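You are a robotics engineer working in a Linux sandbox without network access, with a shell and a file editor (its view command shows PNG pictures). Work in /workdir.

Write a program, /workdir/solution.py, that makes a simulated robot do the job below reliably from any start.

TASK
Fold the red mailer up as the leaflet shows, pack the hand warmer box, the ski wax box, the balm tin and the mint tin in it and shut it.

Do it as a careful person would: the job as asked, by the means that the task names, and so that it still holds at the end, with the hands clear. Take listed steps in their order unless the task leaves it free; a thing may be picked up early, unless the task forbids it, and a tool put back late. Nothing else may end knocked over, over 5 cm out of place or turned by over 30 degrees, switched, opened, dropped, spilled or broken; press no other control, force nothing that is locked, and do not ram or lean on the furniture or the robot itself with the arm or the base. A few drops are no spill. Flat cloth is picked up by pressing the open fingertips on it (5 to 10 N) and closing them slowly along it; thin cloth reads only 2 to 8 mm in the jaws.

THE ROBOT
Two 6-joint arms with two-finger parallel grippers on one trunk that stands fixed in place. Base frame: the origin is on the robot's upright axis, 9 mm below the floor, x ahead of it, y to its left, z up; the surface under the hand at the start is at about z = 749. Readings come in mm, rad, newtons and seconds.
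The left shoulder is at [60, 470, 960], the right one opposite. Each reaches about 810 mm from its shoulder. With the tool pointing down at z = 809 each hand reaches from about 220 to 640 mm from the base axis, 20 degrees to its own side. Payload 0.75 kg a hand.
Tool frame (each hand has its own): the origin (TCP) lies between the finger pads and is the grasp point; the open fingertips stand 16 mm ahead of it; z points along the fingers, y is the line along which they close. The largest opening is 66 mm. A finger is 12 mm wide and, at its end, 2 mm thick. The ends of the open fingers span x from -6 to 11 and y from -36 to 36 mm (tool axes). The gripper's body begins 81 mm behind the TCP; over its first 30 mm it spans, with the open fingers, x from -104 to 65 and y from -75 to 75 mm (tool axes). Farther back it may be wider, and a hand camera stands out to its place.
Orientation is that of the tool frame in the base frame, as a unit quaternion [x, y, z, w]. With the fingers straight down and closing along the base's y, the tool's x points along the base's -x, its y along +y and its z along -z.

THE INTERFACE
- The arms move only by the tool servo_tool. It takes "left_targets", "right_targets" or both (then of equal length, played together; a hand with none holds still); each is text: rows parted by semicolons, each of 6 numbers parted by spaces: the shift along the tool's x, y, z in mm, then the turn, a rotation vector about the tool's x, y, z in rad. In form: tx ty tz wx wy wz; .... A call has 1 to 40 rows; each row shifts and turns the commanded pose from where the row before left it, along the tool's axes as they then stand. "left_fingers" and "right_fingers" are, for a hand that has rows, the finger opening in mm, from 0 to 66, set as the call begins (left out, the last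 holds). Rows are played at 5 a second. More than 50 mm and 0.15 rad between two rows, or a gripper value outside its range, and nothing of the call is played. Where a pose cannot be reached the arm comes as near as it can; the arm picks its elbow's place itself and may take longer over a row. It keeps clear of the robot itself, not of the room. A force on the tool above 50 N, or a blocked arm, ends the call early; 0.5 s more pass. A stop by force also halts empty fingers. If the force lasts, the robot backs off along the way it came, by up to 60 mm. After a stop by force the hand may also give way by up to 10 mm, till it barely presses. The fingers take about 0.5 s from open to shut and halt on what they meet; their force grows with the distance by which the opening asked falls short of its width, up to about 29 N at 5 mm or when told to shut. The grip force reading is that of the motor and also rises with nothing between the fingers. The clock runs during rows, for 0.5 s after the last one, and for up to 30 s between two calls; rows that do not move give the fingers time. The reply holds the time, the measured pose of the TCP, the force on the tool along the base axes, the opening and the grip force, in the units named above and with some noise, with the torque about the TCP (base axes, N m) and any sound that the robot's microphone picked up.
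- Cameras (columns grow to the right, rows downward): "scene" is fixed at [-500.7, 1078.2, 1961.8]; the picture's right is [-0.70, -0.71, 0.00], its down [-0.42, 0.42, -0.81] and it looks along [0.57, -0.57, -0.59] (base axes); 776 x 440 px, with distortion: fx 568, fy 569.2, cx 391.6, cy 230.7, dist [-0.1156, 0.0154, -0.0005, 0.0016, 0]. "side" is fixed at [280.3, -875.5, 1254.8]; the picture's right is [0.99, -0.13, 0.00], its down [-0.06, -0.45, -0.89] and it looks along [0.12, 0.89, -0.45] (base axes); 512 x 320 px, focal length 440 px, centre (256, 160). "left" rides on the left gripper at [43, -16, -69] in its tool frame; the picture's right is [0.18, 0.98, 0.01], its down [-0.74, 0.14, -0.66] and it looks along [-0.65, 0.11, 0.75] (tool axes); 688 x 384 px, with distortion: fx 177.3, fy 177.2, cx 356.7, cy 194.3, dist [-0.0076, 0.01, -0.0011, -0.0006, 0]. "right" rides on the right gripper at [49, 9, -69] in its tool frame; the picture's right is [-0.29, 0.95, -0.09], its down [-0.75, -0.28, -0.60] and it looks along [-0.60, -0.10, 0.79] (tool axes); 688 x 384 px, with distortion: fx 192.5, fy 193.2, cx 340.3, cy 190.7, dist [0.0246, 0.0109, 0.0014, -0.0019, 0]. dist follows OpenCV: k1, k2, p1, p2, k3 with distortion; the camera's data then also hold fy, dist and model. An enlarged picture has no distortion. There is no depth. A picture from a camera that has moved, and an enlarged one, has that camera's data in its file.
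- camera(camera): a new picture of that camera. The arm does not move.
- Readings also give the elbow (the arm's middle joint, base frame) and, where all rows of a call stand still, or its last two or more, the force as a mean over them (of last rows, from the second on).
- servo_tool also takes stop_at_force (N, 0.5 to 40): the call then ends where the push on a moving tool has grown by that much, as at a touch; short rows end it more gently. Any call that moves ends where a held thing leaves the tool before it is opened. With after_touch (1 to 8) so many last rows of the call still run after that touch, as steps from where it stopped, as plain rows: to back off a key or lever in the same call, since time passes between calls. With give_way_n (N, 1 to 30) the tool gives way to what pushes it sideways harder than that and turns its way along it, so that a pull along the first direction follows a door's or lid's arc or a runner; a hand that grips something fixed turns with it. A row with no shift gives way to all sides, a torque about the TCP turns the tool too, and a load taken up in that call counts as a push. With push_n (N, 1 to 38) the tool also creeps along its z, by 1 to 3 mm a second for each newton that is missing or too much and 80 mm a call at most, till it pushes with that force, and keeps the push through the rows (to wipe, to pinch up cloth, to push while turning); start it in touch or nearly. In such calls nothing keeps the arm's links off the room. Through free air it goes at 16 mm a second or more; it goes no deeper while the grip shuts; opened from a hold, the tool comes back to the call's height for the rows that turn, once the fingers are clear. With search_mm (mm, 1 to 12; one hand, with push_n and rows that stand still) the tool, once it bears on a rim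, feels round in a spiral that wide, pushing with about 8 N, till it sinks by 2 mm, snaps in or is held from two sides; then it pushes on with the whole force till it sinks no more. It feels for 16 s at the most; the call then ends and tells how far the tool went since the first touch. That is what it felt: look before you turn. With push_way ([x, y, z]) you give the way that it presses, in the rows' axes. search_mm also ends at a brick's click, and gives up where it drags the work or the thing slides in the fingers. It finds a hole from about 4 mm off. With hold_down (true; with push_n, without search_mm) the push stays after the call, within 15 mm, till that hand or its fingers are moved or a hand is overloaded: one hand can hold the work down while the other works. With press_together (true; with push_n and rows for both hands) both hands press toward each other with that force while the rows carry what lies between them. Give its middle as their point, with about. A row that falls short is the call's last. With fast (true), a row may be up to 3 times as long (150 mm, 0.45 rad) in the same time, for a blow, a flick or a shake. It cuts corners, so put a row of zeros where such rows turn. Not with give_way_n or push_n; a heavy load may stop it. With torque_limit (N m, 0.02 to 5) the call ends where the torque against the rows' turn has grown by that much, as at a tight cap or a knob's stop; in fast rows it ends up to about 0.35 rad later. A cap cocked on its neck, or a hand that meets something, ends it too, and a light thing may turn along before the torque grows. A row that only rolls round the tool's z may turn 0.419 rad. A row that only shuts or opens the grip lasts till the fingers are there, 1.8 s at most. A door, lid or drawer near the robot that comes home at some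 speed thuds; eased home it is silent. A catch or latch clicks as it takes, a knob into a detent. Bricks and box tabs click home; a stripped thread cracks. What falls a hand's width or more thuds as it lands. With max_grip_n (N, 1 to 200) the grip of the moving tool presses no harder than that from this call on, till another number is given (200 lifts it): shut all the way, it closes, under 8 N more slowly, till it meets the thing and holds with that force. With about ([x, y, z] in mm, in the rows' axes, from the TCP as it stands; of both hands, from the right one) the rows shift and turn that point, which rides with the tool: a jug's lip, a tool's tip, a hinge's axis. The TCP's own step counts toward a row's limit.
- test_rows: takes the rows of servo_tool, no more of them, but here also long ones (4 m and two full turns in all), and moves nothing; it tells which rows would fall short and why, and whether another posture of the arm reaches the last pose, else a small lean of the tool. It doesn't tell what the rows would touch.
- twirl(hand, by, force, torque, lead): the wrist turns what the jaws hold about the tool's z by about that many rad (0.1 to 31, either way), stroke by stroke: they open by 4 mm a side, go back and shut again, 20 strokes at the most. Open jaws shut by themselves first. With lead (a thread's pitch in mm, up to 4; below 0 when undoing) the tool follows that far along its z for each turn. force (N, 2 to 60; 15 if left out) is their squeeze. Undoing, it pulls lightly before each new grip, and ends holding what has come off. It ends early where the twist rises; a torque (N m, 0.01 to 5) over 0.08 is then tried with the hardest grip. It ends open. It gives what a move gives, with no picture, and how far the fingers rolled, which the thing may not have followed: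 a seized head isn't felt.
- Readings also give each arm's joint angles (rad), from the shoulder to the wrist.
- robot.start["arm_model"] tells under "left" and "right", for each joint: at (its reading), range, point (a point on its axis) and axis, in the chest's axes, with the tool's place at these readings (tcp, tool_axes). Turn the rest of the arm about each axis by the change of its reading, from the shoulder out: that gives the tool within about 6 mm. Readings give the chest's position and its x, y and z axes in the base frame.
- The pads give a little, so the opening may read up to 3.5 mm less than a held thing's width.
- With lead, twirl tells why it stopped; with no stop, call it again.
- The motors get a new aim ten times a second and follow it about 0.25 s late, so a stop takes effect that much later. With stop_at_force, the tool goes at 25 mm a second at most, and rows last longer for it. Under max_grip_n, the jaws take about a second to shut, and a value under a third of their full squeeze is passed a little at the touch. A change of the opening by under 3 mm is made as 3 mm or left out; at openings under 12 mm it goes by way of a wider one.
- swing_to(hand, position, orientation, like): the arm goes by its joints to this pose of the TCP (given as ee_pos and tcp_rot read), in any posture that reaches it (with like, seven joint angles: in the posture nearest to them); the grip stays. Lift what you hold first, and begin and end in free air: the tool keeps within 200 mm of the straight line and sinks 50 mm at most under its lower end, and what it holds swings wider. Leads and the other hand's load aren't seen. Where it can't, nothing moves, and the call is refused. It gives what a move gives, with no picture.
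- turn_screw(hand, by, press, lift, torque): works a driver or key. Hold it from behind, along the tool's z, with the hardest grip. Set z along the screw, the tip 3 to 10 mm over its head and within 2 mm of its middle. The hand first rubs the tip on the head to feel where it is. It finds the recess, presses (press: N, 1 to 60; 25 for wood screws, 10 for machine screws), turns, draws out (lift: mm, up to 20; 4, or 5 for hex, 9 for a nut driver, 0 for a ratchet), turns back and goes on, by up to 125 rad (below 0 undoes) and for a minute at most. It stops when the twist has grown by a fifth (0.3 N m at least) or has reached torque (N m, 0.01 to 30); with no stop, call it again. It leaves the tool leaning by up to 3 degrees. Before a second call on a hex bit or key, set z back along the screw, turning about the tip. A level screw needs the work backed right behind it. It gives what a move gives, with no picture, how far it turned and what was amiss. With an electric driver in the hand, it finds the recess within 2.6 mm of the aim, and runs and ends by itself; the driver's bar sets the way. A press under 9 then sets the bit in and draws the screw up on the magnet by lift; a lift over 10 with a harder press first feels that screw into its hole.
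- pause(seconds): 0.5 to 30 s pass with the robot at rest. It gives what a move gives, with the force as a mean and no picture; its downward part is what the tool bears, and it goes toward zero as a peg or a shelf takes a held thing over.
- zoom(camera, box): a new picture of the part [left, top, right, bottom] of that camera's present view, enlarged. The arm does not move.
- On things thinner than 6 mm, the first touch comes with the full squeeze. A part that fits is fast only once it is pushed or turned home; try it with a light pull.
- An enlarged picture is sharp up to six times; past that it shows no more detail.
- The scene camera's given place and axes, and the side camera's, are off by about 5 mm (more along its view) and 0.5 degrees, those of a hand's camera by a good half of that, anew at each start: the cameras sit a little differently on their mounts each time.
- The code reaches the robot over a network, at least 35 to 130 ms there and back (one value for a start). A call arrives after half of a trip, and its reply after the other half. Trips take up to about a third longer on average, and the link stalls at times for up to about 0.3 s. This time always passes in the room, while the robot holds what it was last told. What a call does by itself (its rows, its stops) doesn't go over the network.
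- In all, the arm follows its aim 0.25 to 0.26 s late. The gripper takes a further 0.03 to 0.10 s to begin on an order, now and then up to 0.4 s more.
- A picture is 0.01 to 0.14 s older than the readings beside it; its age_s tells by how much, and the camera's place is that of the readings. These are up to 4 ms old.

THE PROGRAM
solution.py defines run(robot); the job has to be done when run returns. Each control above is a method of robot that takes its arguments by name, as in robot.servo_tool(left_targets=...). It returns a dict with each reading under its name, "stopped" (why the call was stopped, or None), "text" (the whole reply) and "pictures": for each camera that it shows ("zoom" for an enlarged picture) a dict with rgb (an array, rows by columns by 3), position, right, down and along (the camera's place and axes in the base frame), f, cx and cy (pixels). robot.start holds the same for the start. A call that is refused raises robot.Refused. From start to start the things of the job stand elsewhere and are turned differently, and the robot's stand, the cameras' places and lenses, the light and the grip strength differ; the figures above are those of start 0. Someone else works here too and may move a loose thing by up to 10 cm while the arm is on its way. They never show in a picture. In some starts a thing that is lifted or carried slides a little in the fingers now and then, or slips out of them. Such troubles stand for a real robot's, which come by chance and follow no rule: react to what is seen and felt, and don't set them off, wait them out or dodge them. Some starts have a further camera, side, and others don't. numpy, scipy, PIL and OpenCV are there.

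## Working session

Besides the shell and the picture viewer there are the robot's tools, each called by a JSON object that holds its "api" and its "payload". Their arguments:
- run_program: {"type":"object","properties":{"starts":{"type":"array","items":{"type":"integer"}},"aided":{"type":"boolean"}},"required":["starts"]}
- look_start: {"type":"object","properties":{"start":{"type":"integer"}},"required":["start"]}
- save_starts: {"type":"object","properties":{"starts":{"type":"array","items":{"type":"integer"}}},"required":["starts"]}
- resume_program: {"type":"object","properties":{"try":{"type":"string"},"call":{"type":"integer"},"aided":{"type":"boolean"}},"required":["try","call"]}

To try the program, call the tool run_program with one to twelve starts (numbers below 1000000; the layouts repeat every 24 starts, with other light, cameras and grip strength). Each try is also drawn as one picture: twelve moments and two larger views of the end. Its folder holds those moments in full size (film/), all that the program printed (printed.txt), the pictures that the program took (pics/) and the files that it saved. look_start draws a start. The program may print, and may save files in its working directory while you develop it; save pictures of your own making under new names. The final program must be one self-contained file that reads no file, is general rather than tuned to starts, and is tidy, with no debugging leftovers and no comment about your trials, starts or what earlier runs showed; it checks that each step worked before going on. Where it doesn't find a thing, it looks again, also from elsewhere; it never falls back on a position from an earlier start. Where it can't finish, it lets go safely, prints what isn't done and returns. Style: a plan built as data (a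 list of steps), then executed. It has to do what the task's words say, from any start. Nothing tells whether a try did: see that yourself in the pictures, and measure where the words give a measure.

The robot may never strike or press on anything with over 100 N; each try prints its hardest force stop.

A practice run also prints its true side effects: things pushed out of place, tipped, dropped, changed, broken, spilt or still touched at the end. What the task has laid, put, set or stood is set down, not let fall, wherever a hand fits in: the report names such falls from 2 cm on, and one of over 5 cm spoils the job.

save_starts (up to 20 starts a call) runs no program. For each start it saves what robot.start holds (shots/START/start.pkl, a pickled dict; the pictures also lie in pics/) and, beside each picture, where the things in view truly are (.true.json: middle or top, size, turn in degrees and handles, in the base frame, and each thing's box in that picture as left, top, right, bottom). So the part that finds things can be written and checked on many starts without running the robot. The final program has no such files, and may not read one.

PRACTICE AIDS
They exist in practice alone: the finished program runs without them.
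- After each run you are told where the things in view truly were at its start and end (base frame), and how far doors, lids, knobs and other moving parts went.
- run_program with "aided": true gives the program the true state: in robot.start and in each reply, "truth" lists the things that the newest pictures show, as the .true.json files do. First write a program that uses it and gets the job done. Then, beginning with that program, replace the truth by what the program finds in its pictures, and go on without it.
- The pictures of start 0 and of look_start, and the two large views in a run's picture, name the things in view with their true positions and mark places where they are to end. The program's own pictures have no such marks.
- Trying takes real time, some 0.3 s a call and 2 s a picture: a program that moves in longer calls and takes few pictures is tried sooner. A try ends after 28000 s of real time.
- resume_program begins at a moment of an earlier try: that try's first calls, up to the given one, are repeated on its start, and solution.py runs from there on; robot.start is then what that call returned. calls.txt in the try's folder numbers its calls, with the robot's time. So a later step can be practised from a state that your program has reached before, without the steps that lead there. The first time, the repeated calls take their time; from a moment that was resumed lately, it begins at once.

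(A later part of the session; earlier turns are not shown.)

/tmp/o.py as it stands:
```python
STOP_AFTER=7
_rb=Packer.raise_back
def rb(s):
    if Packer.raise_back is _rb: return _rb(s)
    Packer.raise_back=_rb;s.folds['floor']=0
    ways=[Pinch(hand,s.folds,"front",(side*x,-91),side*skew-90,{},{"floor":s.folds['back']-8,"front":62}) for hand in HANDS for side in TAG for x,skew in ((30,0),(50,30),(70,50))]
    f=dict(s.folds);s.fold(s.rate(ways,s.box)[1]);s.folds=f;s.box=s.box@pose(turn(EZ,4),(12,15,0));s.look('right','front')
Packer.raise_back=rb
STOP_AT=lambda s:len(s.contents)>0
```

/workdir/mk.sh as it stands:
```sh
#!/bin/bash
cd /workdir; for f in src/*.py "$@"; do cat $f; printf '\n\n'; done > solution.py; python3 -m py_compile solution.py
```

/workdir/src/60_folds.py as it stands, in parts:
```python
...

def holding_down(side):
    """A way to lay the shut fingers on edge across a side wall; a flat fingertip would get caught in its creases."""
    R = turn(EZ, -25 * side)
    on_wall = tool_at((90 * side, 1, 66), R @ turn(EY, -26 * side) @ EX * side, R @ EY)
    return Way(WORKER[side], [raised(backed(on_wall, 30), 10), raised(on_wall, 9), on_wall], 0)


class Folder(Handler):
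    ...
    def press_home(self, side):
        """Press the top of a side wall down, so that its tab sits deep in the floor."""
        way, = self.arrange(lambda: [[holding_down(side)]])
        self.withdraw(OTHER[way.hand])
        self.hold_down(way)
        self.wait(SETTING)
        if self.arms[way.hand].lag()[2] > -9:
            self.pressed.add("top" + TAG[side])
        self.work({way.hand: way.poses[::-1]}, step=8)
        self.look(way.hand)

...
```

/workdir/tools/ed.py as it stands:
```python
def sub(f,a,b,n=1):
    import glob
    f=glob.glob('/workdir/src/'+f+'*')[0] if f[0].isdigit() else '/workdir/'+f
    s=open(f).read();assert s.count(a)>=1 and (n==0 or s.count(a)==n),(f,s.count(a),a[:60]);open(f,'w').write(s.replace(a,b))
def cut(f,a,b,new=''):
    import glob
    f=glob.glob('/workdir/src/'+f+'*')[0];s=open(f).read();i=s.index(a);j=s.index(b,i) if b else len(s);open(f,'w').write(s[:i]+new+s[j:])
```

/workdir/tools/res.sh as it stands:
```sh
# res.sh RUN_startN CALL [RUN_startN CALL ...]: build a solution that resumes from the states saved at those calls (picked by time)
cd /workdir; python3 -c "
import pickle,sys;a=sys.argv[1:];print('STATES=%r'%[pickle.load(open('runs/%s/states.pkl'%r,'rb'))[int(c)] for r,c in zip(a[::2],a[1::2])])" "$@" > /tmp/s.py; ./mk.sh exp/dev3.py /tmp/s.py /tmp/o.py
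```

```bash
cd /workdir && grep "^#" runs/103_start106/log.txt | tail -n +7 | cut -c1-130; grep -B4 "^# press_home" runs/103_start106/log.txt | cut -c1-130; grep "hold_ c" runs/09[25]_*/log.txt | grep "t-" | cut -c1-100
```

```text
# shift c546 t909 v21:2 cpu1 (394 -23 -96) d1,0,0 F=74 t-=6/0 i-=-5/0
# lead_by_ear c570 t956 v24:2 cpu1 (394 -23 -96) d1,1,0 B=76 be+=10
# shift c589 t989 v27:2 cpu1 (396 11 -103) d0,0,-1 F=75
# fold_ears c617 t1057 v30:2 cpu1 (397 11 -103) d1,1,0 B=68 fe-=93 be-=82
# shift c634 t1081 v33:2 cpu1 (396 -21 -95) d1,0,0 F=87 t-=5/0
# fold_ears c664 t1148 v36:2 cpu1 (400 -19 -94) d1,1,0 B=69 fe+=86 be+=87/79
# shift c682 t1177 v39:2 cpu1 (408 -19 -81) d2,0,-1 F=87
# crease_strip c714 t1235 v42:2 cpu1 (410 -18 -80) d2,0,0 o+=30 t+=60
# roll_strip c772 t1334 v45:2 cpu1 (407 -21 -81) d1,0,-1 o+=90 t+=90/81 i+=90/98 fe-=93 be-=81
# press_home c786 t1364 v47:2 cpu1 (407 -20 -81) d1,0,-1 t+=90/81 i+=90/98
# shift c805 t1392 v50:2 cpu1 (398 -24 -98) d0,0,-1 F=90 t+=90/81 i+=90/98
# crease_strip c838 t1452 v53:2 cpu1 (396 -23 -98) d-1,-1,0 t+=90/81 o-=30 t-=56
# roll_strip c892 t1543 v56:2 cpu1 (395 -19 -97) d1,1,-1 t+=90/81 i+=90/98 fe+=90 be+=90 o-=90 t-=90/80 i-=90/99
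# press_home c906 t1572 v58:2 cpu1 (396 -18 -97) d-1,1,0 t-=90/81 i-=90/99
# pack c930 t1611 v63:2 cpu1 (394 -18 -97) d0,0,0 t+=90/81 i+=90/98 t-=90/81 i-=90/99
## stop
# roll_strip c772 t1334 v45:2 cpu1 (407 -21 -81) d1,0,-1 o+=90 t+=90/81 i+=90/98 fe-=93 be-=81
   hold_ c776 r -1,2,2 w0.0  B=90
   hold_ c777 r 0,2,1 w0.0  
   press c779 r 1,-1,-1 w0.0  
# press_home c786 t1364 v47:2 cpu1 (407 -20 -81) d1,0,-1 t+=90/81 i+=90/98
--
# roll_strip c892 t1543 v56:2 cpu1 (395 -19 -97) d1,1,-1 t+=90/81 i+=90/98 fe+=90 be+=90 o-=90 t-=90/80 i-=90/99
   hold_ c895 l 0,2,0 w0.0  
   hold_ c896 l 0,1,-1 w0.0  
   press c898 l 1,-1,1 w0.0  B=89
# press_home c906 t1572 v58:2 cpu1 (396 -18 -97) d-1,1,0 t-=90/81 i-=90/99
runs/092_start80/log.txt:   hold_ c984 l 0,1,2 w0.0  t-=92 i-=87
```

```bash
cd /workdir && python3 - <<'E'
import sys,re;sys.path.insert(0,'tools')
from ed import *
sub('60','''def holding_down(side):
    """A way to lay the shut fingers on edge across a side wall; a flat fingertip would get caught in its creases."""''','''def holding_down(side, beyond=0):
    """A way to lay the shut fingers on edge across a side wall, their tips so far beyond its middle. A flat fingertip
    would get caught in the wall's creases."""''')
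sub('60','(90 * side, 1, 66)','(side * (90 - beyond), 1, 66)')
sub('60','[[holding_down(side)]]','[[holding_down(side, 13)]]')
sub('60','"""Press the top of a side wall down,','"""Press the inner rim of a side wall down,')
E
printf 'STOP_AFTER=7\nSTOP_AT=lambda s:"top-" in s.pressed\n' > /tmp/o.py; head -3 runs/103_start106/calls.txt; tail -1 runs/103_start106/calls.txt; tools/res.sh 103_start106 772 && echo built
```

```text
1 2.9 s swing_to
2 5.4 s swing_to
3 6.5 s pause
929 1612.0 s camera
built
```

{"api": "resume_program", "payload": {"try": "103_start106", "call": 771, "aided": true}}

```text
start 106: the program ran to its end; ended at 1571 s after 133 calls; force stops 0; side effects: none; picture: runs/104_start106/film.png
truly, at the start (base frame, mm): red mailer middle [364.0, -8.0, 745.0], turned -80.0 degrees; hand warmer box middle [419.0, 312.0, 752.0], turned -8.0 degrees; red mailer inside top [368.0, -7.0, 746.0], turned -80.0 degrees; ski wax box middle [263.0, -281.0, 752.0], turned -171.0 degrees; balm tin middle [536.0, -197.0, 752.0], turned 129.0 degrees; mint tin middle [465.0, 210.0, 752.0], turned 79.0 degrees; red mailer right front ear middle [306.0, -133.0, 745.0], turned to -0.0 degrees (shut 90.0, open 0.0); red mailer right outer wall middle [386.0, -128.0, 745.0], turned to -0.0 degrees (shut 90.0, open 0.0); red mailer right wall top middle [392.0, -160.0, 745.0], turned to -0.0 degrees (shut 90.0, open 0.0); red mailer right inner wall middle [397.0, -191.0, 745.0], turned to -0.0 degrees (shut 90.0, open 0.0); red mailer front wall middle [285.0, -22.0, 745.0], turned to 0.0 degrees (shut 90.0, open 0.0); red mailer right back ear middle [462.0, -104.0, 745.0], turned to 0.0 degrees (shut 90.0, open 0.0); red mailer back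 wall middle [443.0, 7.0, 745.0], turned to -0.0 degrees (shut 90.0, open 0.0); red mailer left front ear middle [265.0, 88.0, 745.0], turned to -0.0 degrees (shut 90.0, open 0.0); red mailer left outer wall middle [341.0, 113.0, 745.0], turned to -0.0 degrees (shut 90.0, open 0.0); red mailer left wall top middle [336.0, 145.0, 745.0], turned to -0.0 degrees (shut 90.0, open 0.0)
truly, at the end (base frame, mm): red mailer middle [388.0, -19.0, 745.0], turned -96.0 degrees; hand warmer box middle [408.0, 413.0, 752.0], turned 1.0 degrees; red mailer inside top [392.0, -19.0, 746.0], turned -96.0 degrees; ski wax box middle [420.0, -408.0, 752.0], turned 0.0 degrees; balm tin middle [516.0, -405.0, 752.0], turned -43.0 degrees; mint tin middle [528.0, 413.0, 752.0], turned 2.0 degrees; red mailer left lid wing middle [452.0, 78.0, 853.0], turned to 0.8 degrees (shut 90.0, open 0.0); red mailer left wall top middle [397.0, 71.0, 802.0], turned to 94.9 degrees (shut 90.0, open 0.0); red mailer tuck flap middle [444.0, -25.0, 928.0], turned to 0.0 degrees (shut 90.0, open 0.0); red mailer left outer wall middle [398.0, 74.0, 774.0], turned to 89.5 degrees (shut 90.0, open 0.0); red mailer left front ear middle [368.0, 74.0, 773.0], turned to 89.4 degrees (shut 90.0, open 0.0); red mailer left inner wall middle [397.0, 67.0, 774.0], turned to 84.4 degrees (shut 90.0, open 0.0); red mailer left back ear middle [426.0, 68.0, 773.0], turned to 89.4 degrees (shut 90.0, open 0.0); red mailer lid middle [442.0, -24.0, 853.0], turned to -0.7 degrees (shut 90.0, open 0.0); red mailer front wall middle [337.0, -14.0, 773.0], turned to 89.3 degrees (shut 90.0, open 0.0); red mailer back wall middle [440.0, -24.0, 774.0], turned to 89.2 degrees (shut 90.0, open 0.0)
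truly, parts that move: red mailer right front ear turns from 90 (shut) to 0 (open) degrees: -0 at the start, -3.4 to 149.5 on the way, 89.4 at the end; red mailer right outer wall turns from 90 (shut) to 0 (open) degrees: -0 at the start, -0.2 to 90.6 on the way, 89.5 at the end; red mailer right wall top turns from 90 (shut) to 0 (open) degrees: -0 at the start, -0 to 102.9 on the way, 93.8 at the end; red mailer right inner wall turns from 90 (shut) to 0 (open) degrees: -0 at the start, -0 to 109.5 on the way, 85.5 at the end; red mailer front wall turns from 90 (shut) to 0 (open) degrees: 0 at the start, 0 to 89.6 on the way, 89.3 at the end; red mailer right back ear turns from 90 (shut) to 0 (open) degrees: 0 at the start, -0.3 to 134.2 on the way, 89.4 at the end; red mailer back wall turns from 90 (shut) to 0 (open) degrees: -0 at the start, -0 to 135.9 on the way, 89.2 at the end; red mailer left front ear turns from 90 (shut) to 0 (open) degrees: -0 at the start, -9.6 to 154.8 on the way, 89.4 at the end
```

```bash
cd /workdir && grep -B4 "^# press_home" runs/104_start106/log.txt | cut -c1-130; grep "^##" runs/104_start106/log.txt
```

```text
  TEXT ['taken']
   hold_ c778 r -1,1,1 w0.0  F=88 B=90 o+=90 t+=81 i+=98 fe+=89 be+=90 fe-=92 be-=79
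   hold_ c779 r -1,0,-1 w0.0  t+=94 i+=85
   press c781 r -1,-1,-1 w0.0  
# press_home c788 t1364 v0:2 cpu1 (407 -20 -81) d0,1,-1 t+=90/95 i+=90/84
--
# roll_strip c891 t1540 v9:2 cpu1 (396 -21 -96) d1,0,0 fe+=90 be+=90 o-=90 t-=90/81 i-=90/99
   hold_ c894 l 0,0,0 w0.0  
   hold_ c895 l 0,1,-2 w0.0  t-=90 i-=90
   press c897 l 1,-1,0 w0.0  B=89 t-=95 i-=84
# press_home c905 t1571 v11:2 cpu1 (396 -22 -96) d2,0,0 t-=90/95 i-=90/84
## stop
```

```bash
cd /workdir && echo STOP_AFTER=7 > /tmp/o.py; ./mk.sh exp/dev3.py /tmp/o.py; rm -rf src_v10; cp -r src src_v10; df -h . | tail -1
```

```text
/dev/vda        252G   15G   67G  18% /
```

{"api": "run_program", "payload": {"starts": [120,121,122,123,124,125,126,127,128,129,130,131], "aided": true}}

```text
start 120: the program ran to its end; ended at 1684 s after 916 calls; force stops 0; side effects: none; picture: runs/105_start120/film.png
truly, at the start (base frame, mm): red mailer middle [394.0, -85.0, 750.0], turned -41.0 degrees; hand warmer box middle [404.0, -317.0, 758.0], turned 100.0 degrees; red mailer inside top [396.0, -82.0, 752.0], turned -41.0 degrees; ski wax box middle [573.0, -285.0, 757.0], turned 146.0 degrees; balm tin middle [561.0, 237.0, 758.0], turned -177.0 degrees; mint tin middle [317.0, 140.0, 757.0], turned 33.0 degrees; red mailer left back ear middle [361.0, 48.0, 750.0], turned to 0.0 degrees (shut 90.0, open 0.0); red mailer left lid wing middle [421.0, 103.0, 750.0], turned to 0.0 degrees (shut 90.0, open 0.0); red mailer left inner wall middle [253.0, 37.0, 750.0], turned to -0.0 degrees (shut 90.0, open 0.0); red mailer left wall top middle [277.0, 17.0, 750.0], turned to -0.0 degrees (shut 90.0, open 0.0); red mailer left outer wall middle [301.0, -5.0, 750.0], turned to -0.0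 degrees (shut 90.0, open 0.0); red mailer front wall middle [341.0, -146.0, 750.0], turned to 0.0 degrees (shut 90.0, open 0.0); red mailer right front ear middle [426.0, -219.0, 750.0], turned to -0.0 degrees (shut 90.0, open 0.0); red mailer right outer wall middle [486.0, -166.0, 750.0], turned to -0.0 degrees (shut 90.0, open 0.0); red mailer back wall middle [447.0, -24.0, 750.0], turned to -0.0 degrees (shut 90.0, open 0.0); red mailer lid middle [499.0, 35.0, 750.0], turned to -0.0 degrees (shut 90.0, open 0.0)
truly, at the end (base frame, mm): red mailer middle [458.0, -58.0, 750.0], turned -112.0 degrees; hand warmer box middle [473.0, -32.0, 761.0], turned -20.0 degrees; red mailer inside top [461.0, -59.0, 752.0], turned -112.0 degrees; ski wax box middle [456.0, -91.0, 760.0], turned -23.0 degrees; balm tin middle [473.0, -27.0, 780.0], turned -10.0 degrees; mint tin middle [453.0, -83.0, 777.0], turned 158.0 degrees; red mailer right wall top middle [424.0, -142.0, 808.0], turned to 93.2 degrees (shut 90.0, open 0.0); red mailer right outer wall middle [423.0, -145.0, 780.0], turned to 89.5 degrees (shut 90.0, open 0.0); red mailer right back ear middle [451.0, -152.0, 777.0], turned to 89.5 degrees (shut 90.0, open 0.0); red mailer right front ear middle [397.0, -131.0, 778.0], turned to 89.4 degrees (shut 90.0, open 0.0); red mailer right inner wall middle [426.0, -138.0, 780.0], turned to 86.1 degrees (shut 90.0, open 0.0); red mailer right lid wing middle [428.0, -135.0, 785.0], turned to 88.9 degrees (shut 90.0, open 0.0); red mailer lid middle [458.0, -58.0, 806.0], turned to 91.3 degrees (shut 90.0, open 0.0); red mailer back wall middle [505.0, -77.0, 780.0], turned to 91.3 degrees (shut 90.0, open 0.0); red mailer front wall middle [409.0, -39.0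, 779.0], turned to 89.1 degrees (shut 90.0, open 0.0); red mailer tuck flap middle [412.0, -40.0, 778.0], turned to 88.2 degrees (shut 90.0, open 0.0)
truly, parts that move: red mailer left back ear turns from 90 (shut) to 0 (open) degrees: 0 at the start, -1.4 to 132.7 on the way, 89.5 at the end; red mailer left lid wing turns from 90 (shut) to 0 (open) degrees: 0 at the start, 0 to 111.1 on the way, 88.9 at the end; red mailer left inner wall turns from 90 (shut) to 0 (open) degrees: -0 at the start, -0 to 105.1 on the way, 84.5 at the end; red mailer left wall top turns from 90 (shut) to 0 (open) degrees: -0 at the start, -0 to 101.3 on the way, 94.8 at the end; red mailer left outer wall turns from 90 (shut) to 0 (open) degrees: -0 at the start, -0 to 90.4 on the way, 89.5 at the end; red mailer front wall turns from 90 (shut) to 0 (open) degrees: 0 at the start, 0 to 146.2 on the way, 89.1 at the end; red mailer right front ear turns from 90 (shut) to 0 (open) degrees: -0 at the start, -23.2 to 147.2 on the way, 89.4 at the end; red mailer right outer wall turns from 90 (shut) to 0 (open) degrees: -0 at the start, -0.5 to 90.4 on the way, 89.5 at the end

start 121: the program ran to its end; ended at 1534 s after 880 calls; force stops 0; side effects: none; picture: runs/105_start121/film.png
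truly, at the start (base frame, mm): red mailer middle [377.0, 11.0, 737.0], turned -33.0 degrees; hand warmer box middle [325.0, -325.0, 743.0], turned 150.0 degrees; red mailer inside top [380.0, 15.0, 738.0], turned -33.0 degrees; ski wax box middle [301.0, -211.0, 745.0], turned -179.0 degrees; balm tin middle [607.0, 218.0, 745.0], turned 56.0 degrees; mint tin middle [453.0, 403.0, 744.0], turned 85.0 degrees; red mailer right front ear middle [429.0, -116.0, 737.0], turned to -0.0 degrees (shut 90.0, open 0.0); red mailer left lid wing middle [378.0, 201.0, 737.0], turned to 0.0 degrees (shut 90.0, open 0.0); red mailer left back ear middle [326.0, 139.0, 737.0], turned to 0.0 degrees (shut 90.0, open 0.0); red mailer front wall middle [334.0, -56.0, 737.0], turned to 0.0 degrees (shut 90.0, open 0.0); red mailer lid middle [464.0, 145.0, 737.0], turned to -0.0 degrees (shut 90.0, open 0.0); red mailer right outer wall middle [480.0, -55.0, 737.0], turned to -0.0 degrees (shut 90.0, open 0.0); red mailer back wall middle [421.0, 79.0, 737.0], turned to -0.0 degrees (shut 90.0, open 0.0); red mailer right wall top middle [507.0, -73.0, 737.0], turned to -0.0 degrees (shut 90.0, open 0.0); red mailer tuck flap middle [505.0, 208.0, 737.0], turned to -0.0 degrees (shut 90.0, open 0.0); red mailer right inner wall middle [534.0, -90.0, 737.0], turned to -0.0 degrees (shut 90.0, open 0.0)
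truly, at the end (base frame, mm): red mailer middle [446.0, -55.0, 737.0], turned -110.0 degrees; hand warmer box middle [464.0, -27.0, 746.0], turned -20.0 degrees; red mailer inside top [449.0, -57.0, 738.0], turned -110.0 degrees; ski wax box middle [446.0, -91.0, 748.0], turned -20.0 degrees; balm tin middle [461.0, -30.0, 764.0], turned -61.0 degrees; mint tin middle [439.0, -90.0, 766.0], turned -20.0 degrees; red mailer right wall top middle [414.0, -140.0, 795.0], turned to 93.4 degrees (shut 90.0, open 0.0); red mailer right outer wall middle [413.0, -143.0, 766.0], turned to 89.5 degrees (shut 90.0, open 0.0); red mailer right back ear middle [441.0, -150.0, 764.0], turned to 89.5 degrees (shut 90.0, open 0.0); red mailer right inner wall middle [415.0, -136.0, 766.0], turned to 85.9 degrees (shut 90.0, open 0.0); red mailer right lid wing middle [418.0, -133.0, 771.0], turned to 88.9 degrees (shut 90.0, open 0.0); red mailer right front ear middle [386.0, -129.0, 765.0], turned to 89.4 degrees (shut 90.0, open 0.0); red mailer lid middle [446.0, -55.0, 793.0], turned to 91.3 degrees (shut 90.0, open 0.0); red mailer back wall middle [493.0, -73.0, 766.0], turned to 91.3 degrees (shut 90.0, open 0.0); red mailer tuck flap middle [400.0, -38.0, 765.0], turned to 88.2 degrees (shut 90.0, open 0.0); red mailer front wall middle [397.0, -37.0, 766.0], turned to 89.1 degrees (shut 90.0, open 0.0)
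truly, parts that move: red mailer right front ear turns from 90 (shut) to 0 (open) degrees: -0 at the start, -24.2 to 144.5 on the way, 89.4 at the end; red mailer left lid wing turns from 90 (shut) to 0 (open) degrees: 0 at the start, 0 to 111.4 on the way, 88.9 at the end; red mailer left back ear turns from 90 (shut) to 0 (open) degrees: 0 at the start, 0 to 133.2 on the way, 89.5 at the end; red mailer front wall turns from 90 (shut) to 0 (open) degrees: 0 at the start, 0 to 146.3 on the way, 89.1 at the end; red mailer lid turns from 90 (shut) to 0 (open) degrees: -0 at the start, -1 to 91.4 on the way, 91.3 at the end; red mailer right outer wall turns from 90 (shut) to 0 (open) degrees: -0 at the start, -2.3 to 90.4 on the way, 89.5 at the end; red mailer back wall turns from 90 (shut) to 0 (open) degrees: -0 at the start, -0 to 136.3 on the way, 91.3 at the end; red mailer right wall top turns from 90 (shut) to 0 (open) degrees: -0 at the start, -0 to 104.3 on the way, 93.4 at the end

start 122: the program ran to its end; ended at 1698 s after 952 calls; force stops 0; side effects: none; picture: runs/105_start122/film.png
truly, at the start (base frame, mm): red mailer middle [336.0, 29.0, 738.0], turned -96.0 degrees; hand warmer box middle [338.0, -277.0, 745.0], turned -47.0 degrees; red mailer inside top [340.0, 29.0, 739.0], turned -96.0 degrees; ski wax box middle [502.0, 321.0, 745.0], turned -63.0 degrees; balm tin middle [509.0, -220.0, 745.0], turned 18.0 degrees; mint tin middle [393.0, 279.0, 745.0], turned -179.0 degrees; red mailer right back ear middle [404.0, -91.0, 738.0], turned to 0.0 degrees (shut 90.0, open 0.0); red mailer left inner wall middle [355.0, 214.0, 738.0], turned to -0.0 degrees (shut 90.0, open 0.0); red mailer right wall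 top middle [321.0, -125.0, 738.0], turned to -0.0 degrees (shut 90.0, open 0.0); red mailer right outer wall middle [324.0, -93.0, 738.0], turned to -0.0 degrees (shut 90.0, open 0.0); red mailer left wall top middle [352.0, 183.0, 738.0], turned to -0.0 degrees (shut 90.0, open 0.0); red mailer right inner wall middle [318.0, -156.0, 738.0], turned to -0.0 degrees (shut 90.0, open 0.0); red mailer right lid wing middle [485.0, -89.0, 738.0], turned to 0.0 degrees (shut 90.0, open 0.0); red mailer left outer wall middle [348.0, 151.0, 738.0], turned to -0.0 degrees (shut 90.0, open 0.0); red mailer left back ear middle [426.0, 133.0, 738.0], turned to 0.0 degrees (shut 90.0, open 0.0); red mailer back wall middle [417.0, 21.0, 738.0], turned to -0.0 degrees (shut 90.0, open 0.0)
truly, at the end (base frame, mm): red mailer middle [443.0, -60.0, 738.0], turned -111.0 degrees; hand warmer box middle [462.0, -36.0, 748.0], turned 160.0 degrees; red mailer inside top [447.0, -62.0, 739.0], turned -111.0 degrees; ski wax box middle [440.0, -93.0, 748.0], turned -21.0 degrees; balm tin middle [457.0, -34.0, 765.0], turned 7.0 degrees; mint tin middle [437.0, -93.0, 766.0], turned 160.0 degrees; red mailer right wall top middle [411.0, -145.0, 796.0], turned to 92.1 degrees (shut 90.0, open 0.0); red mailer right outer wall middle [410.0, -148.0, 767.0], turned to 89.5 degrees (shut 90.0, open 0.0); red mailer right back ear middle [438.0, -155.0, 765.0], turned to 89.5 degrees (shut 90.0, open 0.0); red mailer right inner wall middle [413.0, -141.0, 767.0], turned to 87.2 degrees (shut 90.0, open 0.0); red mailer right lid wing middle [415.0, -138.0, 772.0], turned to 88.9 degrees (shut 90.0, open 0.0); red mailer right front ear middle [384.0, -134.0, 766.0], turned to 89.4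 degrees (shut 90.0, open 0.0); red mailer lid middle [443.0, -60.0, 793.0], turned to 91.3 degrees (shut 90.0, open 0.0); leaflet middle [727.0, 443.0, 869.0], turned -88.0 degrees; red mailer back wall middle [491.0, -78.0, 767.0], turned to 91.3 degrees (shut 90.0, open 0.0); red mailer tuck flap middle [397.0, -43.0, 766.0], turned to 88.2 degrees (shut 90.0, open 0.0)
truly, parts that move: red mailer right back ear turns from 90 (shut) to 0 (open) degrees: 0 at the start, -0.2 to 132 on the way, 89.5 at the end; red mailer left inner wall turns from 90 (shut) to 0 (open) degrees: -0 at the start, -0 to 110.7 on the way, 88.6 at the end; red mailer right wall top turns from 90 (shut) to 0 (open) degrees: -0 at the start, -0 to 98.3 on the way, 92.1 at the end; red mailer right outer wall turns from 90 (shut) to 0 (open) degrees: -0 at the start, -0.3 to 90.4 on the way, 89.5 at the end; red mailer left wall top turns from 90 (shut) to 0 (open) degrees: -0 at the start, -0 to 99.7 on the way, 91.9 at the end; red mailer right inner wall turns from 90 (shut) to 0 (open) degrees: -0 at the start, -0 to 107.6 on the way, 87.2 at the end; red mailer right lid wing turns from 90 (shut) to 0 (open) degrees: 0 at the start, 0 to 110.3 on the way, 88.9 at the end; red mailer left outer wall turns from 90 (shut) to 0 (open) degrees: -0 at the start, -0.8 to 90.4 on the way, 89.6 at the end

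start 123: the program ran to its end; ended at 1734 s after 944 calls; force stops 0; side effects: none; picture: runs/105_start123/film.png
truly, at the start (base frame, mm): red mailer middle [483.0, 46.0, 751.0], turned 85.0 degrees; hand warmer box middle [420.0, -251.0, 758.0], turned 152.0 degrees; red mailer inside top [479.0, 47.0, 753.0], turned 85.0 degrees; ski wax box middle [417.0, 305.0, 758.0], turned 141.0 degrees; balm tin middle [361.0, 265.0, 759.0], turned -19.0 degrees; mint tin middle [317.0, -225.0, 758.0], turned -15.0 degrees; red mailer right lid wing middle [334.0, 164.0, 751.0], turned to 0.0 degrees (shut 90.0, open 0.0); red mailer lid middle [324.0, 61.0, 751.0], turned to -0.0 degrees (shut 90.0, open 0.0); red mailer right back ear middle [415.0, 166.0, 751.0], turned to 0.0 degrees (shut 90.0, open 0.0); red mailer tuck flap middle [249.0, 68.0, 751.0], turned to -0.0 degrees (shut 90.0, open 0.0); red mailer back wall middle [403.0, 54.0, 751.0], turned to -0.0 degrees (shut 90.0, open 0.0); red mailer right outer wall middle [494.0, 168.0, 751.0], turned to -0.0 degrees (shut 90.0, open 0.0); red mailer right wall top middle [498.0, 200.0, 751.0], turned to -0.0 degrees (shut 90.0, open 0.0); red mailer left lid wing middle [314.0, -41.0, 751.0], turned to 0.0 degrees (shut 90.0, open 0.0); red mailer right inner wall middle [500.0, 232.0, 751.0], turned to -0.0 degrees (shut 90.0, open 0.0); red mailer left back ear middle [394.0, -58.0, 751.0], turned to 0.0 degrees (shut 90.0, open 0.0)
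truly, at the end (base frame, mm): red mailer middle [466.0, -65.0, 751.0], turned -108.0 degrees; hand warmer box middle [483.0, -40.0, 761.0], turned 162.0 degrees; red mailer inside top [470.0, -67.0, 753.0], turned -108.0 degrees; ski wax box middle [464.0, -98.0, 761.0], turned 161.0 degrees; balm tin middle [482.0, -39.0, 780.0], turned -59.0 degrees; mint tin middle [459.0, -96.0, 778.0], turned -18.0 degrees; red mailer right wall top middle [438.0, -151.0, 809.0], turned to 92.5 degrees (shut 90.0, open 0.0); red mailer right outer wall middle [437.0, -154.0, 781.0], turned to 89.5 degrees (shut 90.0, open 0.0); red mailer right front ear middle [410.0, -142.0, 779.0], turned to 89.4 degrees (shut 90.0, open 0.0); red mailer right inner wall middle [439.0, -147.0, 781.0], turned to 86.8 degrees (shut 90.0, open 0.0); red mailer right lid wing middle [441.0, -144.0, 786.0], turned to 88.9 degrees (shut 90.0, open 0.0); red mailer right back ear middle [465.0, -160.0, 778.0], turned to 89.5 degrees (shut 90.0, open 0.0); red mailer lid middle [467.0, -65.0, 807.0], turned to 91.4 degrees (shut 90.0, open 0.0); red mailer front wall middle [417.0, -49.0, 780.0], turned to 89.1 degrees (shut 90.0, open 0.0); red mailer tuck flap middle [420.0, -50.0, 779.0], turned to 88.2 degrees (shut 90.0, open 0.0); red mailer back wall middle [515.0, -81.0, 780.0], turned to 91.3 degrees (shut 90.0, open 0.0)
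truly, parts that move: red mailer right lid wing turns from 90 (shut) to 0 (open) degrees: 0 at the start, 0 to 109.4 on the way, 88.9 at the end; red mailer lid turns from 90 (shut) to 0 (open) degrees: -0 at the start, -1.7 to 91.4 on the way, 91.4 at the end; red mailer right back ear turns from 90 (shut) to 0 (open) degrees: 0 at the start, -0.5 to 130 on the way, 89.5 at the end; red mailer tuck flap turns from 90 (shut) to 0 (open) degrees: -0 at the start, -0.3 to 114.2 on the way, 88.2 at the end; red mailer back wall turns from 90 (shut) to 0 (open) degrees: -0 at the start, -0.1 to 136 on the way, 91.3 at the end; red mailer right outer wall turns from 90 (shut) to 0 (open) degrees: -0 at the start, -0 to 90.4 on the way, 89.5 at the end; red mailer right wall top turns from 90 (shut) to 0 (open) degrees: -0 at the start, -0.1 to 104 on the way, 92.5 at the end; red mailer left lid wing turns from 90 (shut) to 0 (open) degrees: 0 at the start, 0 to 111.1 on the way, 88.9 at the end

start 124: the program ran to its end; ended at 1740 s after 979 calls; force stops 0; side effects: none; picture: runs/105_start124/film.png
truly, at the start (base frame, mm): red mailer middle [387.0, 106.0, 747.0], turned 119.0 degrees; hand warmer box middle [634.0, -131.0, 755.0], turned -110.0 degrees; red mailer inside top [384.0, 104.0, 749.0], turned 119.0 degrees; ski wax box middle [343.0, 356.0, 755.0], turned 176.0 degrees; balm tin middle [284.0, -449.0, 755.0], turned 132.0 degrees; mint tin middle [498.0, 334.0, 754.0], turned -134.0 degrees; red mailer left lid wing middle [298.0, -62.0, 747.0], turned to 0.0 degrees (shut 90.0, open 0.0); red mailer left back ear middle [373.0, -30.0, 747.0], turned to 0.0 degrees (shut 90.0, open 0.0); red mailer right outer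 wall middle [327.0, 213.0, 747.0], turned to -0.0 degrees (shut 90.0, open 0.0); red mailer right front ear middle [401.0, 243.0, 747.0], turned to -0.0 degrees (shut 90.0, open 0.0); red mailer right wall top middle [311.0, 241.0, 747.0], turned to -0.0 degrees (shut 90.0, open 0.0); red mailer left outer wall middle [447.0, 0.0, 747.0], turned to -0.0 degrees (shut 90.0, open 0.0); red mailer left wall top middle [463.0, -29.0, 747.0], turned to -0.0 degrees (shut 90.0, open 0.0); red mailer left inner wall middle [478.0, -56.0, 747.0], turned to -0.0 degrees (shut 90.0, open 0.0); red mailer lid middle [248.0, 28.0, 747.0], turned to -0.0 degrees (shut 90.0, open 0.0); red mailer right inner wall middle [296.0, 269.0, 747.0], turned to 0.0 degrees (shut 90.0, open 0.0)
truly, at the end (base frame, mm): red mailer middle [443.0, -47.0, 747.0], turned -111.0 degrees; hand warmer box middle [462.0, -21.0, 758.0], turned -20.0 degrees; red mailer inside top [446.0, -48.0, 749.0], turned -111.0 degrees; ski wax box middle [437.0, -79.0, 758.0], turned 159.0 degrees; balm tin middle [458.0, -22.0, 776.0], turned -120.0 degrees; mint tin middle [436.0, -80.0, 775.0], turned 159.0 degrees; red mailer right wall top middle [410.0, -131.0, 805.0], turned to 91.6 degrees (shut 90.0, open 0.0); red mailer right outer wall middle [409.0, -134.0, 777.0], turned to 89.5 degrees (shut 90.0, open 0.0); red mailer right back ear middle [436.0, -141.0, 775.0], turned to 89.4 degrees (shut 90.0, open 0.0); red mailer right inner wall middle [411.0, -127.0, 777.0], turned to 87.7 degrees (shut 90.0, open 0.0); red mailer right lid wing middle [414.0, -124.0, 782.0], turned to 88.9 degrees (shut 90.0, open 0.0); red mailer right front ear middle [382.0, -120.0, 775.0], turned to 89.4 degrees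 (shut 90.0, open 0.0); red mailer lid middle [443.0, -47.0, 803.0], turned to 91.4 degrees (shut 90.0, open 0.0); red mailer back wall middle [490.0, -65.0, 777.0], turned to 91.3 degrees (shut 90.0, open 0.0); red mailer left front ear middle [448.0, 48.0, 775.0], turned to 89.4 degrees (shut 90.0, open 0.0)
truly, parts that move: red mailer left lid wing turns from 90 (shut) to 0 (open) degrees: 0 at the start, 0 to 111.5 on the way, 87.8 at the end; red mailer left back ear turns from 90 (shut) to 0 (open) degrees: 0 at the start, -1.4 to 134.9 on the way, 89.5 at the end; red mailer right outer wall turns from 90 (shut) to 0 (open) degrees: -0 at the start, -0 to 90.4 on the way, 89.5 at the end; red mailer right front ear turns from 90 (shut) to 0 (open) degrees: -0 at the start, -21.6 to 146.2 on the way, 89.4 at the end; red mailer right wall top turns from 90 (shut) to 0 (open) degrees: -0 at the start, -0 to 98.4 on the way, 91.6 at the end; red mailer left outer wall turns from 90 (shut) to 0 (open) degrees: -0 at the start, -0 to 90.4 on the way, 89.6 at the end; red mailer left wall top turns from 90 (shut) to 0 (open) degrees: -0 at the start, -0 to 99.6 on the way, 94.9 at the end; red mailer left inner wall turns from 90 (shut) to 0 (open) degrees: -0 at the start, -0 to 110.4 on the way, 85.4 at the end

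start 125: the program ran to its end; ended at 1689 s after 929 calls; force stops 0; side effects: none; picture: runs/105_start125/film.png
truly, at the start (base frame, mm): red mailer middle [324.0, 19.0, 746.0], turned -79.0 degrees; hand warmer box middle [589.0, -208.0, 752.0], turned -122.0 degrees; red mailer inside top [328.0, 20.0, 747.0], turned -79.0 degrees; ski wax box middle [378.0, 308.0, 753.0], turned -149.0 degrees; balm tin middle [228.0, 253.0, 753.0], turned 87.0 degrees; mint tin middle [310.0, -273.0, 752.0], turned 116.0 degrees; red mailer right inner wall middle [359.0, -164.0, 746.0], turned to -0.0 degrees (shut 90.0, open 0.0); red mailer right wall top middle [353.0, -133.0, 746.0], turned to -0.0 degrees (shut 90.0, open 0.0); red mailer right outer wall middle [347.0, -101.0, 746.0], turned to -0.0 degrees (shut 90.0, open 0.0); red mailer right back ear middle [423.0, -76.0, 746.0], turned to 0.0 degrees (shut 90.0, open 0.0); red mailer right front ear middle [267.0, -106.0, 746.0], turned to -0.0 degrees (shut 90.0, open 0.0); red mailer right lid wing middle [500.0, -52.0, 746.0], turned to 0.0 degrees (shut 90.0, open 0.0); red mailer back wall middle [403.0, 34.0, 746.0], turned to -0.0 degrees (shut 90.0, open 0.0); red mailer left wall top middle [295.0, 171.0, 746.0], turned to -0.0 degrees (shut 90.0, open 0.0); red mailer left outer wall middle [301.0, 140.0, 746.0], turned to -0.0 degrees (shut 90.0, open 0.0); red mailer left inner wall middle [289.0, 202.0, 746.0], turned to -0.0 degrees (shut 90.0, open 0.0)
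truly, at the end (base frame, mm): red mailer middle [449.0, -74.0, 746.0], turned -114.0 degrees; hand warmer box middle [464.0, -52.0, 755.0], turned 157.0 degrees; red mailer inside top [453.0, -76.0, 747.0], turned -114.0 degrees; ski wax box middle [447.0, -110.0, 756.0], turned 156.0 degrees; balm tin middle [466.0, -51.0, 772.0], turned 134.0 degrees; mint tin middle [441.0, -106.0, 773.0], turned 156.0 degrees; red mailer right wall top middle [413.0, -157.0, 804.0], turned to 93.0 degrees (shut 90.0, open 0.0); red mailer right outer wall middle [411.0, -160.0, 775.0], turned to 89.5 degrees (shut 90.0, open 0.0); red mailer right back ear middle [439.0, -168.0, 773.0], turned to 89.5 degrees (shut 90.0, open 0.0); red mailer right inner wall middle [414.0, -153.0, 775.0], turned to 86.3 degrees (shut 90.0, open 0.0); red mailer right lid wing middle [417.0, -150.0, 780.0], turned to 88.9 degrees (shut 90.0, open 0.0); red mailer right front ear middle [386.0, -145.0, 774.0], turned to 89.4 degrees (shut 90.0, open 0.0); leaflet middle [655.0, 332.0, 877.0], turned -72.0 degrees; red mailer lid middle [449.0, -74.0, 801.0], turned to 91.3 degrees (shut 90.0, open 0.0); red mailer back wall middle [495.0, -95.0, 775.0], turned to 91.3 degrees (shut 90.0, open 0.0); red mailer tuck flap middle [404.0, -55.0, 774.0], turned to 88.2 degrees (shut 90.0, open 0.0)
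truly, parts that move: red mailer right inner wall turns from 90 (shut) to 0 (open) degrees: -0 at the start, -0 to 110.2 on the way, 86.3 at the end; red mailer right wall top turns from 90 (shut) to 0 (open) degrees: -0 at the start, -0 to 101.2 on the way, 93 at the end; red mailer right outer wall turns from 90 (shut) to 0 (open) degrees: -0 at the start, -0.5 to 90.4 on the way, 89.5 at the end; red mailer right back ear turns from 90 (shut) to 0 (open) degrees: 0 at the start, -0.1 to 131.9 on the way, 89.5 at the end; red mailer right front ear turns from 90 (shut) to 0 (open) degrees: -0 at the start, -23.5 to 146.8 on the way, 89.4 at the end; red mailer right lid wing turns from 90 (shut) to 0 (open) degrees: 0 at the start, 0 to 111.1 on the way, 88.9 at the end; red mailer back wall turns from 90 (shut) to 0 (open) degrees: -0 at the start, -0.1 to 135.9 on the way, 91.3 at the end; red mailer left wall top turns from 90 (shut) to 0 (open) degrees: -0 at the start, -0.1 to 99.8 on the way, 94.9 at the end

start 126: the program ran to its end; ended at 1577 s after 885 calls; force stops 0; side effects: none; picture: runs/105_start126/film.png
truly, at the start (base frame, mm): red mailer middle [402.0, 118.0, 742.0], turned -84.0 degrees; hand warmer box middle [440.0, 470.0, 750.0], turned -103.0 degrees; red mailer inside top [406.0, 118.0, 744.0], turned -84.0 degrees; ski wax box middle [520.0, -150.0, 750.0], turned 126.0 degrees; balm tin middle [271.0, 324.0, 751.0], turned 32.0 degrees; mint tin middle [338.0, -217.0, 750.0], turned -149.0 degrees; red mailer right front ear middle [336.0, -3.0, 742.0], turned to -0.0 degrees (shut 90.0, open 0.0); red mailer right wall top middle [419.0, -36.0, 742.0], turned to -0.0 degrees (shut 90.0, open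 0.0); red mailer right inner wall middle [423.0, -67.0, 742.0], turned to -0.0 degrees (shut 90.0, open 0.0); red mailer right outer wall middle [415.0, -4.0, 742.0], turned to -0.0 degrees (shut 90.0, open 0.0); red mailer front wall middle [322.0, 109.0, 742.0], turned to 0.0 degrees (shut 90.0, open 0.0); red mailer left inner wall middle [381.0, 303.0, 742.0], turned to -0.0 degrees (shut 90.0, open 0.0); red mailer left wall top middle [384.0, 272.0, 742.0], turned to -0.0 degrees (shut 90.0, open 0.0); red mailer left back ear middle [468.0, 238.0, 742.0], turned to 0.0 degrees (shut 90.0, open 0.0); red mailer left outer wall middle [388.0, 240.0, 742.0], turned to -0.0 degrees (shut 90.0, open 0.0); red mailer right back ear middle [493.0, 15.0, 742.0], turned to 0.0 degrees (shut 90.0, open 0.0)
truly, at the end (base frame, mm): red mailer middle [458.0, -72.0, 742.0], turned -112.0 degrees; hand warmer box middle [473.0, -48.0, 753.0], turned 158.0 degrees; red mailer inside top [462.0, -74.0, 744.0], turned -112.0 degrees; ski wax box middle [455.0, -107.0, 753.0], turned -23.0 degrees; balm tin middle [475.0, -47.0, 772.0], turned 16.0 degrees; mint tin middle [451.0, -104.0, 770.0], turned -23.0 degrees; red mailer right wall top middle [424.0, -156.0, 800.0], turned to 92.0 degrees (shut 90.0, open 0.0); red mailer right outer wall middle [423.0, -159.0, 772.0], turned to 89.5 degrees (shut 90.0, open 0.0); red mailer right back ear middle [450.0, -166.0, 770.0], turned to 89.5 degrees (shut 90.0, open 0.0); red mailer right front ear middle [397.0, -144.0, 770.0], turned to 89.4 degrees (shut 90.0, open 0.0); red mailer right inner wall middle [426.0, -152.0, 772.0], turned to 87.3 degrees (shut 90.0, open 0.0); red mailer right lid wing middle [428.0,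 -149.0, 777.0], turned to 88.9 degrees (shut 90.0, open 0.0); leaflet middle [653.0, 523.0, 874.0], turned -89.0 degrees; red mailer lid middle [459.0, -72.0, 798.0], turned to 91.3 degrees (shut 90.0, open 0.0); red mailer back wall middle [505.0, -92.0, 772.0], turned to 91.3 degrees (shut 90.0, open 0.0); red mailer front wall middle [410.0, -53.0, 771.0], turned to 89.1 degrees (shut 90.0, open 0.0)
truly, parts that move: red mailer right front ear turns from 90 (shut) to 0 (open) degrees: -0 at the start, -22.6 to 146.5 on the way, 89.4 at the end; red mailer right wall top turns from 90 (shut) to 0 (open) degrees: -0 at the start, -0 to 99.5 on the way, 92 at the end; red mailer right inner wall turns from 90 (shut) to 0 (open) degrees: -0 at the start, -0 to 109.9 on the way, 87.3 at the end; red mailer right outer wall turns from 90 (shut) to 0 (open) degrees: -0 at the start, -0.1 to 90.4 on the way, 89.5 at the end; red mailer front wall turns from 90 (shut) to 0 (open) degrees: 0 at the start, 0 to 146.2 on the way, 89.1 at the end; red mailer left inner wall turns from 90 (shut) to 0 (open) degrees: -0 at the start, -0 to 107.4 on the way, 85.3 at the end; red mailer left wall top turns from 90 (shut) to 0 (open) degrees: -0 at the start, -0 to 99.5 on the way, 94 at the end; red mailer left back ear turns from 90 (shut) to 0 (open) degrees: 0 at the start, -1.4 to 129.7 on the way, 89.5 at the end

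start 127: the program ran to its end; ended at 1641 s after 908 calls; force stops 0; side effects: none; picture: runs/105_start127/film.png
truly, at the start (base frame, mm): red mailer middle [319.0, 85.0, 749.0], turned -114.0 degrees; hand warmer box middle [288.0, -291.0, 756.0], turned -52.0 degrees; red mailer inside top [322.0, 83.0, 751.0], turned -114.0 degrees; ski wax box middle [380.0, 382.0, 757.0], turned 139.0 degrees; balm tin middle [539.0, -160.0, 756.0], turned -42.0 degrees; mint tin middle [587.0, 201.0, 756.0], turned 124.0 degrees; red mailer left inner wall middle [396.0, 255.0, 749.0], turned to -0.0 degrees (shut 90.0, open 0.0); red mailer left wall top middle [383.0, 226.0, 749.0], turned to -0.0 degrees (shut 90.0, open 0.0); red mailer left outer wall middle [369.0, 197.0, 749.0], turned to -0.0 degrees (shut 90.0, open 0.0); red mailer left front ear middle [293.0, 220.0, 749.0], turned to -0.0 degrees (shut 90.0, open 0.0); red mailer left back ear middle [437.0, 155.0, 749.0], turned to 0.0 degrees (shut 90.0, open 0.0); red mailer right back ear middle [344.0, -50.0, 749.0], turned to 0.0 degrees (shut 90.0, open 0.0); red mailer right lid wing middle [422.0, -75.0, 749.0], turned to 0.0 degrees (shut 90.0, open 0.0); red mailer right wall top middle [255.0, -56.0, 749.0], turned to -0.0 degrees (shut 90.0, open 0.0); red mailer right outer wall middle [268.0, -27.0, 749.0], turned to -0.0 degrees (shut 90.0, open 0.0); red mailer right inner wall middle [242.0, -85.0, 749.0], turned to -0.0 degrees (shut 90.0, open 0.0)
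truly, at the end (base frame, mm): red mailer middle [456.0, -54.0, 749.0], turned -108.0 degrees; hand warmer box middle [473.0, -30.0, 759.0], turned -18.0 degrees; red mailer inside top [460.0, -56.0, 751.0], turned -108.0 degrees; ski wax box middle [452.0, -85.0, 760.0], turned -18.0 degrees; balm tin middle [467.0, -29.0, 775.0], turned 36.0 degrees; mint tin middle [454.0, -87.0, 776.0], turned 162.0 degrees; red mailer right wall top middle [427.0, -140.0, 807.0], turned to 90.3 degrees (shut 90.0, open 0.0); red mailer right outer wall middle [426.0, -143.0, 779.0], turned to 89.5 degrees (shut 90.0, open 0.0); red mailer right inner wall middle [429.0, -136.0, 779.0], turned to 89.0 degrees (shut 90.0, open 0.0); red mailer right back ear middle [454.0, -149.0, 776.0], turned to 89.4 degrees (shut 90.0, open 0.0); red mailer right lid wing middle [431.0, -133.0, 784.0], turned to 88.9 degrees (shut 90.0, open 0.0); red mailer lid middle [456.0, -54.0, 805.0], turned to 91.4 degrees (shut 90.0, open 0.0); red mailer front wall middle [407.0, -38.0, 778.0], turned to 89.1 degrees (shut 90.0, open 0.0); red mailer tuck flap middle [409.0, -39.0, 777.0], turned to 88.2 degrees (shut 90.0, open 0.0); red mailer back wall middle [504.0, -70.0, 778.0], turned to 91.3 degrees (shut 90.0, open 0.0)
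truly, parts that move: red mailer left inner wall turns from 90 (shut) to 0 (open) degrees: -0 at the start, -0 to 104.7 on the way, 85.1 at the end; red mailer left wall top turns from 90 (shut) to 0 (open) degrees: -0 at the start, -0.1 to 102.7 on the way, 94.8 at the end; red mailer left outer wall turns from 90 (shut) to 0 (open) degrees: -0 at the start, -2.7 to 90.4 on the way, 89.6 at the end; red mailer left front ear turns from 90 (shut) to 0 (open) degrees: -0 at the start, -24 to 146.6 on the way, 89.4 at the end; red mailer left back ear turns from 90 (shut) to 0 (open) degrees: 0 at the start, -1.4 to 134.1 on the way, 89.5 at the end; red mailer right back ear turns from 90 (shut) to 0 (open) degrees: 0 at the start, -0.4 to 130.7 on the way, 89.4 at the end; red mailer right lid wing turns from 90 (shut) to 0 (open) degrees: 0 at the start, 0 to 110.5 on the way, 88.9 at the end; red mailer right wall top turns from 90 (shut) to 0 (open) degrees: -0 at the start, -0 to 98.9 on the way, 90.3 at the end

start 128: the program ran to its end; ended at 1789 s after 1010 calls; force stops 0; side effects: none; picture: runs/105_start128/film.png
truly, at the start (base frame, mm): red mailer middle [418.0, 45.0, 733.0], turned 154.0 degrees; hand warmer box middle [248.0, 269.0, 741.0], turned -88.0 degrees; red mailer inside top [416.0, 42.0, 735.0], turned 154.0 degrees; ski wax box middle [503.0, -327.0, 741.0], turned 179.0 degrees; balm tin middle [425.0, 207.0, 741.0], turned -140.0 degrees; mint tin middle [333.0, -374.0, 740.0], turned -142.0 degrees; red mailer right outer wall middle [308.0, 100.0, 733.0], turned to -0.0 degrees (shut 90.0, open 0.0); red mailer right wall top middle [279.0, 114.0, 733.0], turned to -0.0 degrees (shut 90.0, open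 0.0); red mailer right front ear middle [352.0, 166.0, 733.0], turned to -0.0 degrees (shut 90.0, open 0.0); red mailer right inner wall middle [251.0, 128.0, 733.0], turned to -0.0 degrees (shut 90.0, open 0.0); red mailer right back ear middle [282.0, 24.0, 733.0], turned to 0.0 degrees (shut 90.0, open 0.0); red mailer front wall middle [454.0, 117.0, 733.0], turned to 0.0 degrees (shut 90.0, open 0.0); red mailer back wall middle [382.0, -27.0, 733.0], turned to -0.0 degrees (shut 90.0, open 0.0); red mailer lid middle [347.0, -98.0, 733.0], turned to -0.0 degrees (shut 90.0, open 0.0); red mailer tuck flap middle [314.0, -165.0, 733.0], turned to -0.0 degrees (shut 90.0, open 0.0); red mailer right lid wing middle [255.0, -52.0, 733.0], turned to 0.0 degrees (shut 90.0, open 0.0)
truly, at the end (base frame, mm): red mailer middle [463.0, -72.0, 733.0], turned -111.0 degrees; hand warmer box middle [476.0, -47.0, 744.0], turned -21.0 degrees; red mailer inside top [466.0, -73.0, 735.0], turned -111.0 degrees; ski wax box middle [461.0, -105.0, 744.0], turned -21.0 degrees; balm tin middle [480.0, -48.0, 762.0], turned -83.0 degrees; mint tin middle [455.0, -104.0, 762.0], turned -21.0 degrees; red mailer right wall top middle [431.0, -156.0, 791.0], turned to 91.2 degrees (shut 90.0, open 0.0); leaflet middle [614.0, 323.0, 864.0], turned -67.0 degrees; red mailer right outer wall middle [429.0, -159.0, 762.0], turned to 89.5 degrees (shut 90.0, open 0.0); red mailer right front ear middle [403.0, -145.0, 761.0], turned to 89.4 degrees (shut 90.0, open 0.0); red mailer right inner wall middle [432.0, -152.0, 763.0], turned to 88.1 degrees (shut 90.0, open 0.0); red mailer right back ear middle [457.0, -166.0, 760.0], turned to 89.5 degrees (shut 90.0, open 0.0);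 red mailer right lid wing middle [434.0, -149.0, 768.0], turned to 88.9 degrees (shut 90.0, open 0.0); red mailer lid middle [463.0, -72.0, 789.0], turned to 91.4 degrees (shut 90.0, open 0.0); red mailer front wall middle [414.0, -53.0, 762.0], turned to 89.1 degrees (shut 90.0, open 0.0); red mailer tuck flap middle [417.0, -54.0, 761.0], turned to 88.2 degrees (shut 90.0, open 0.0)
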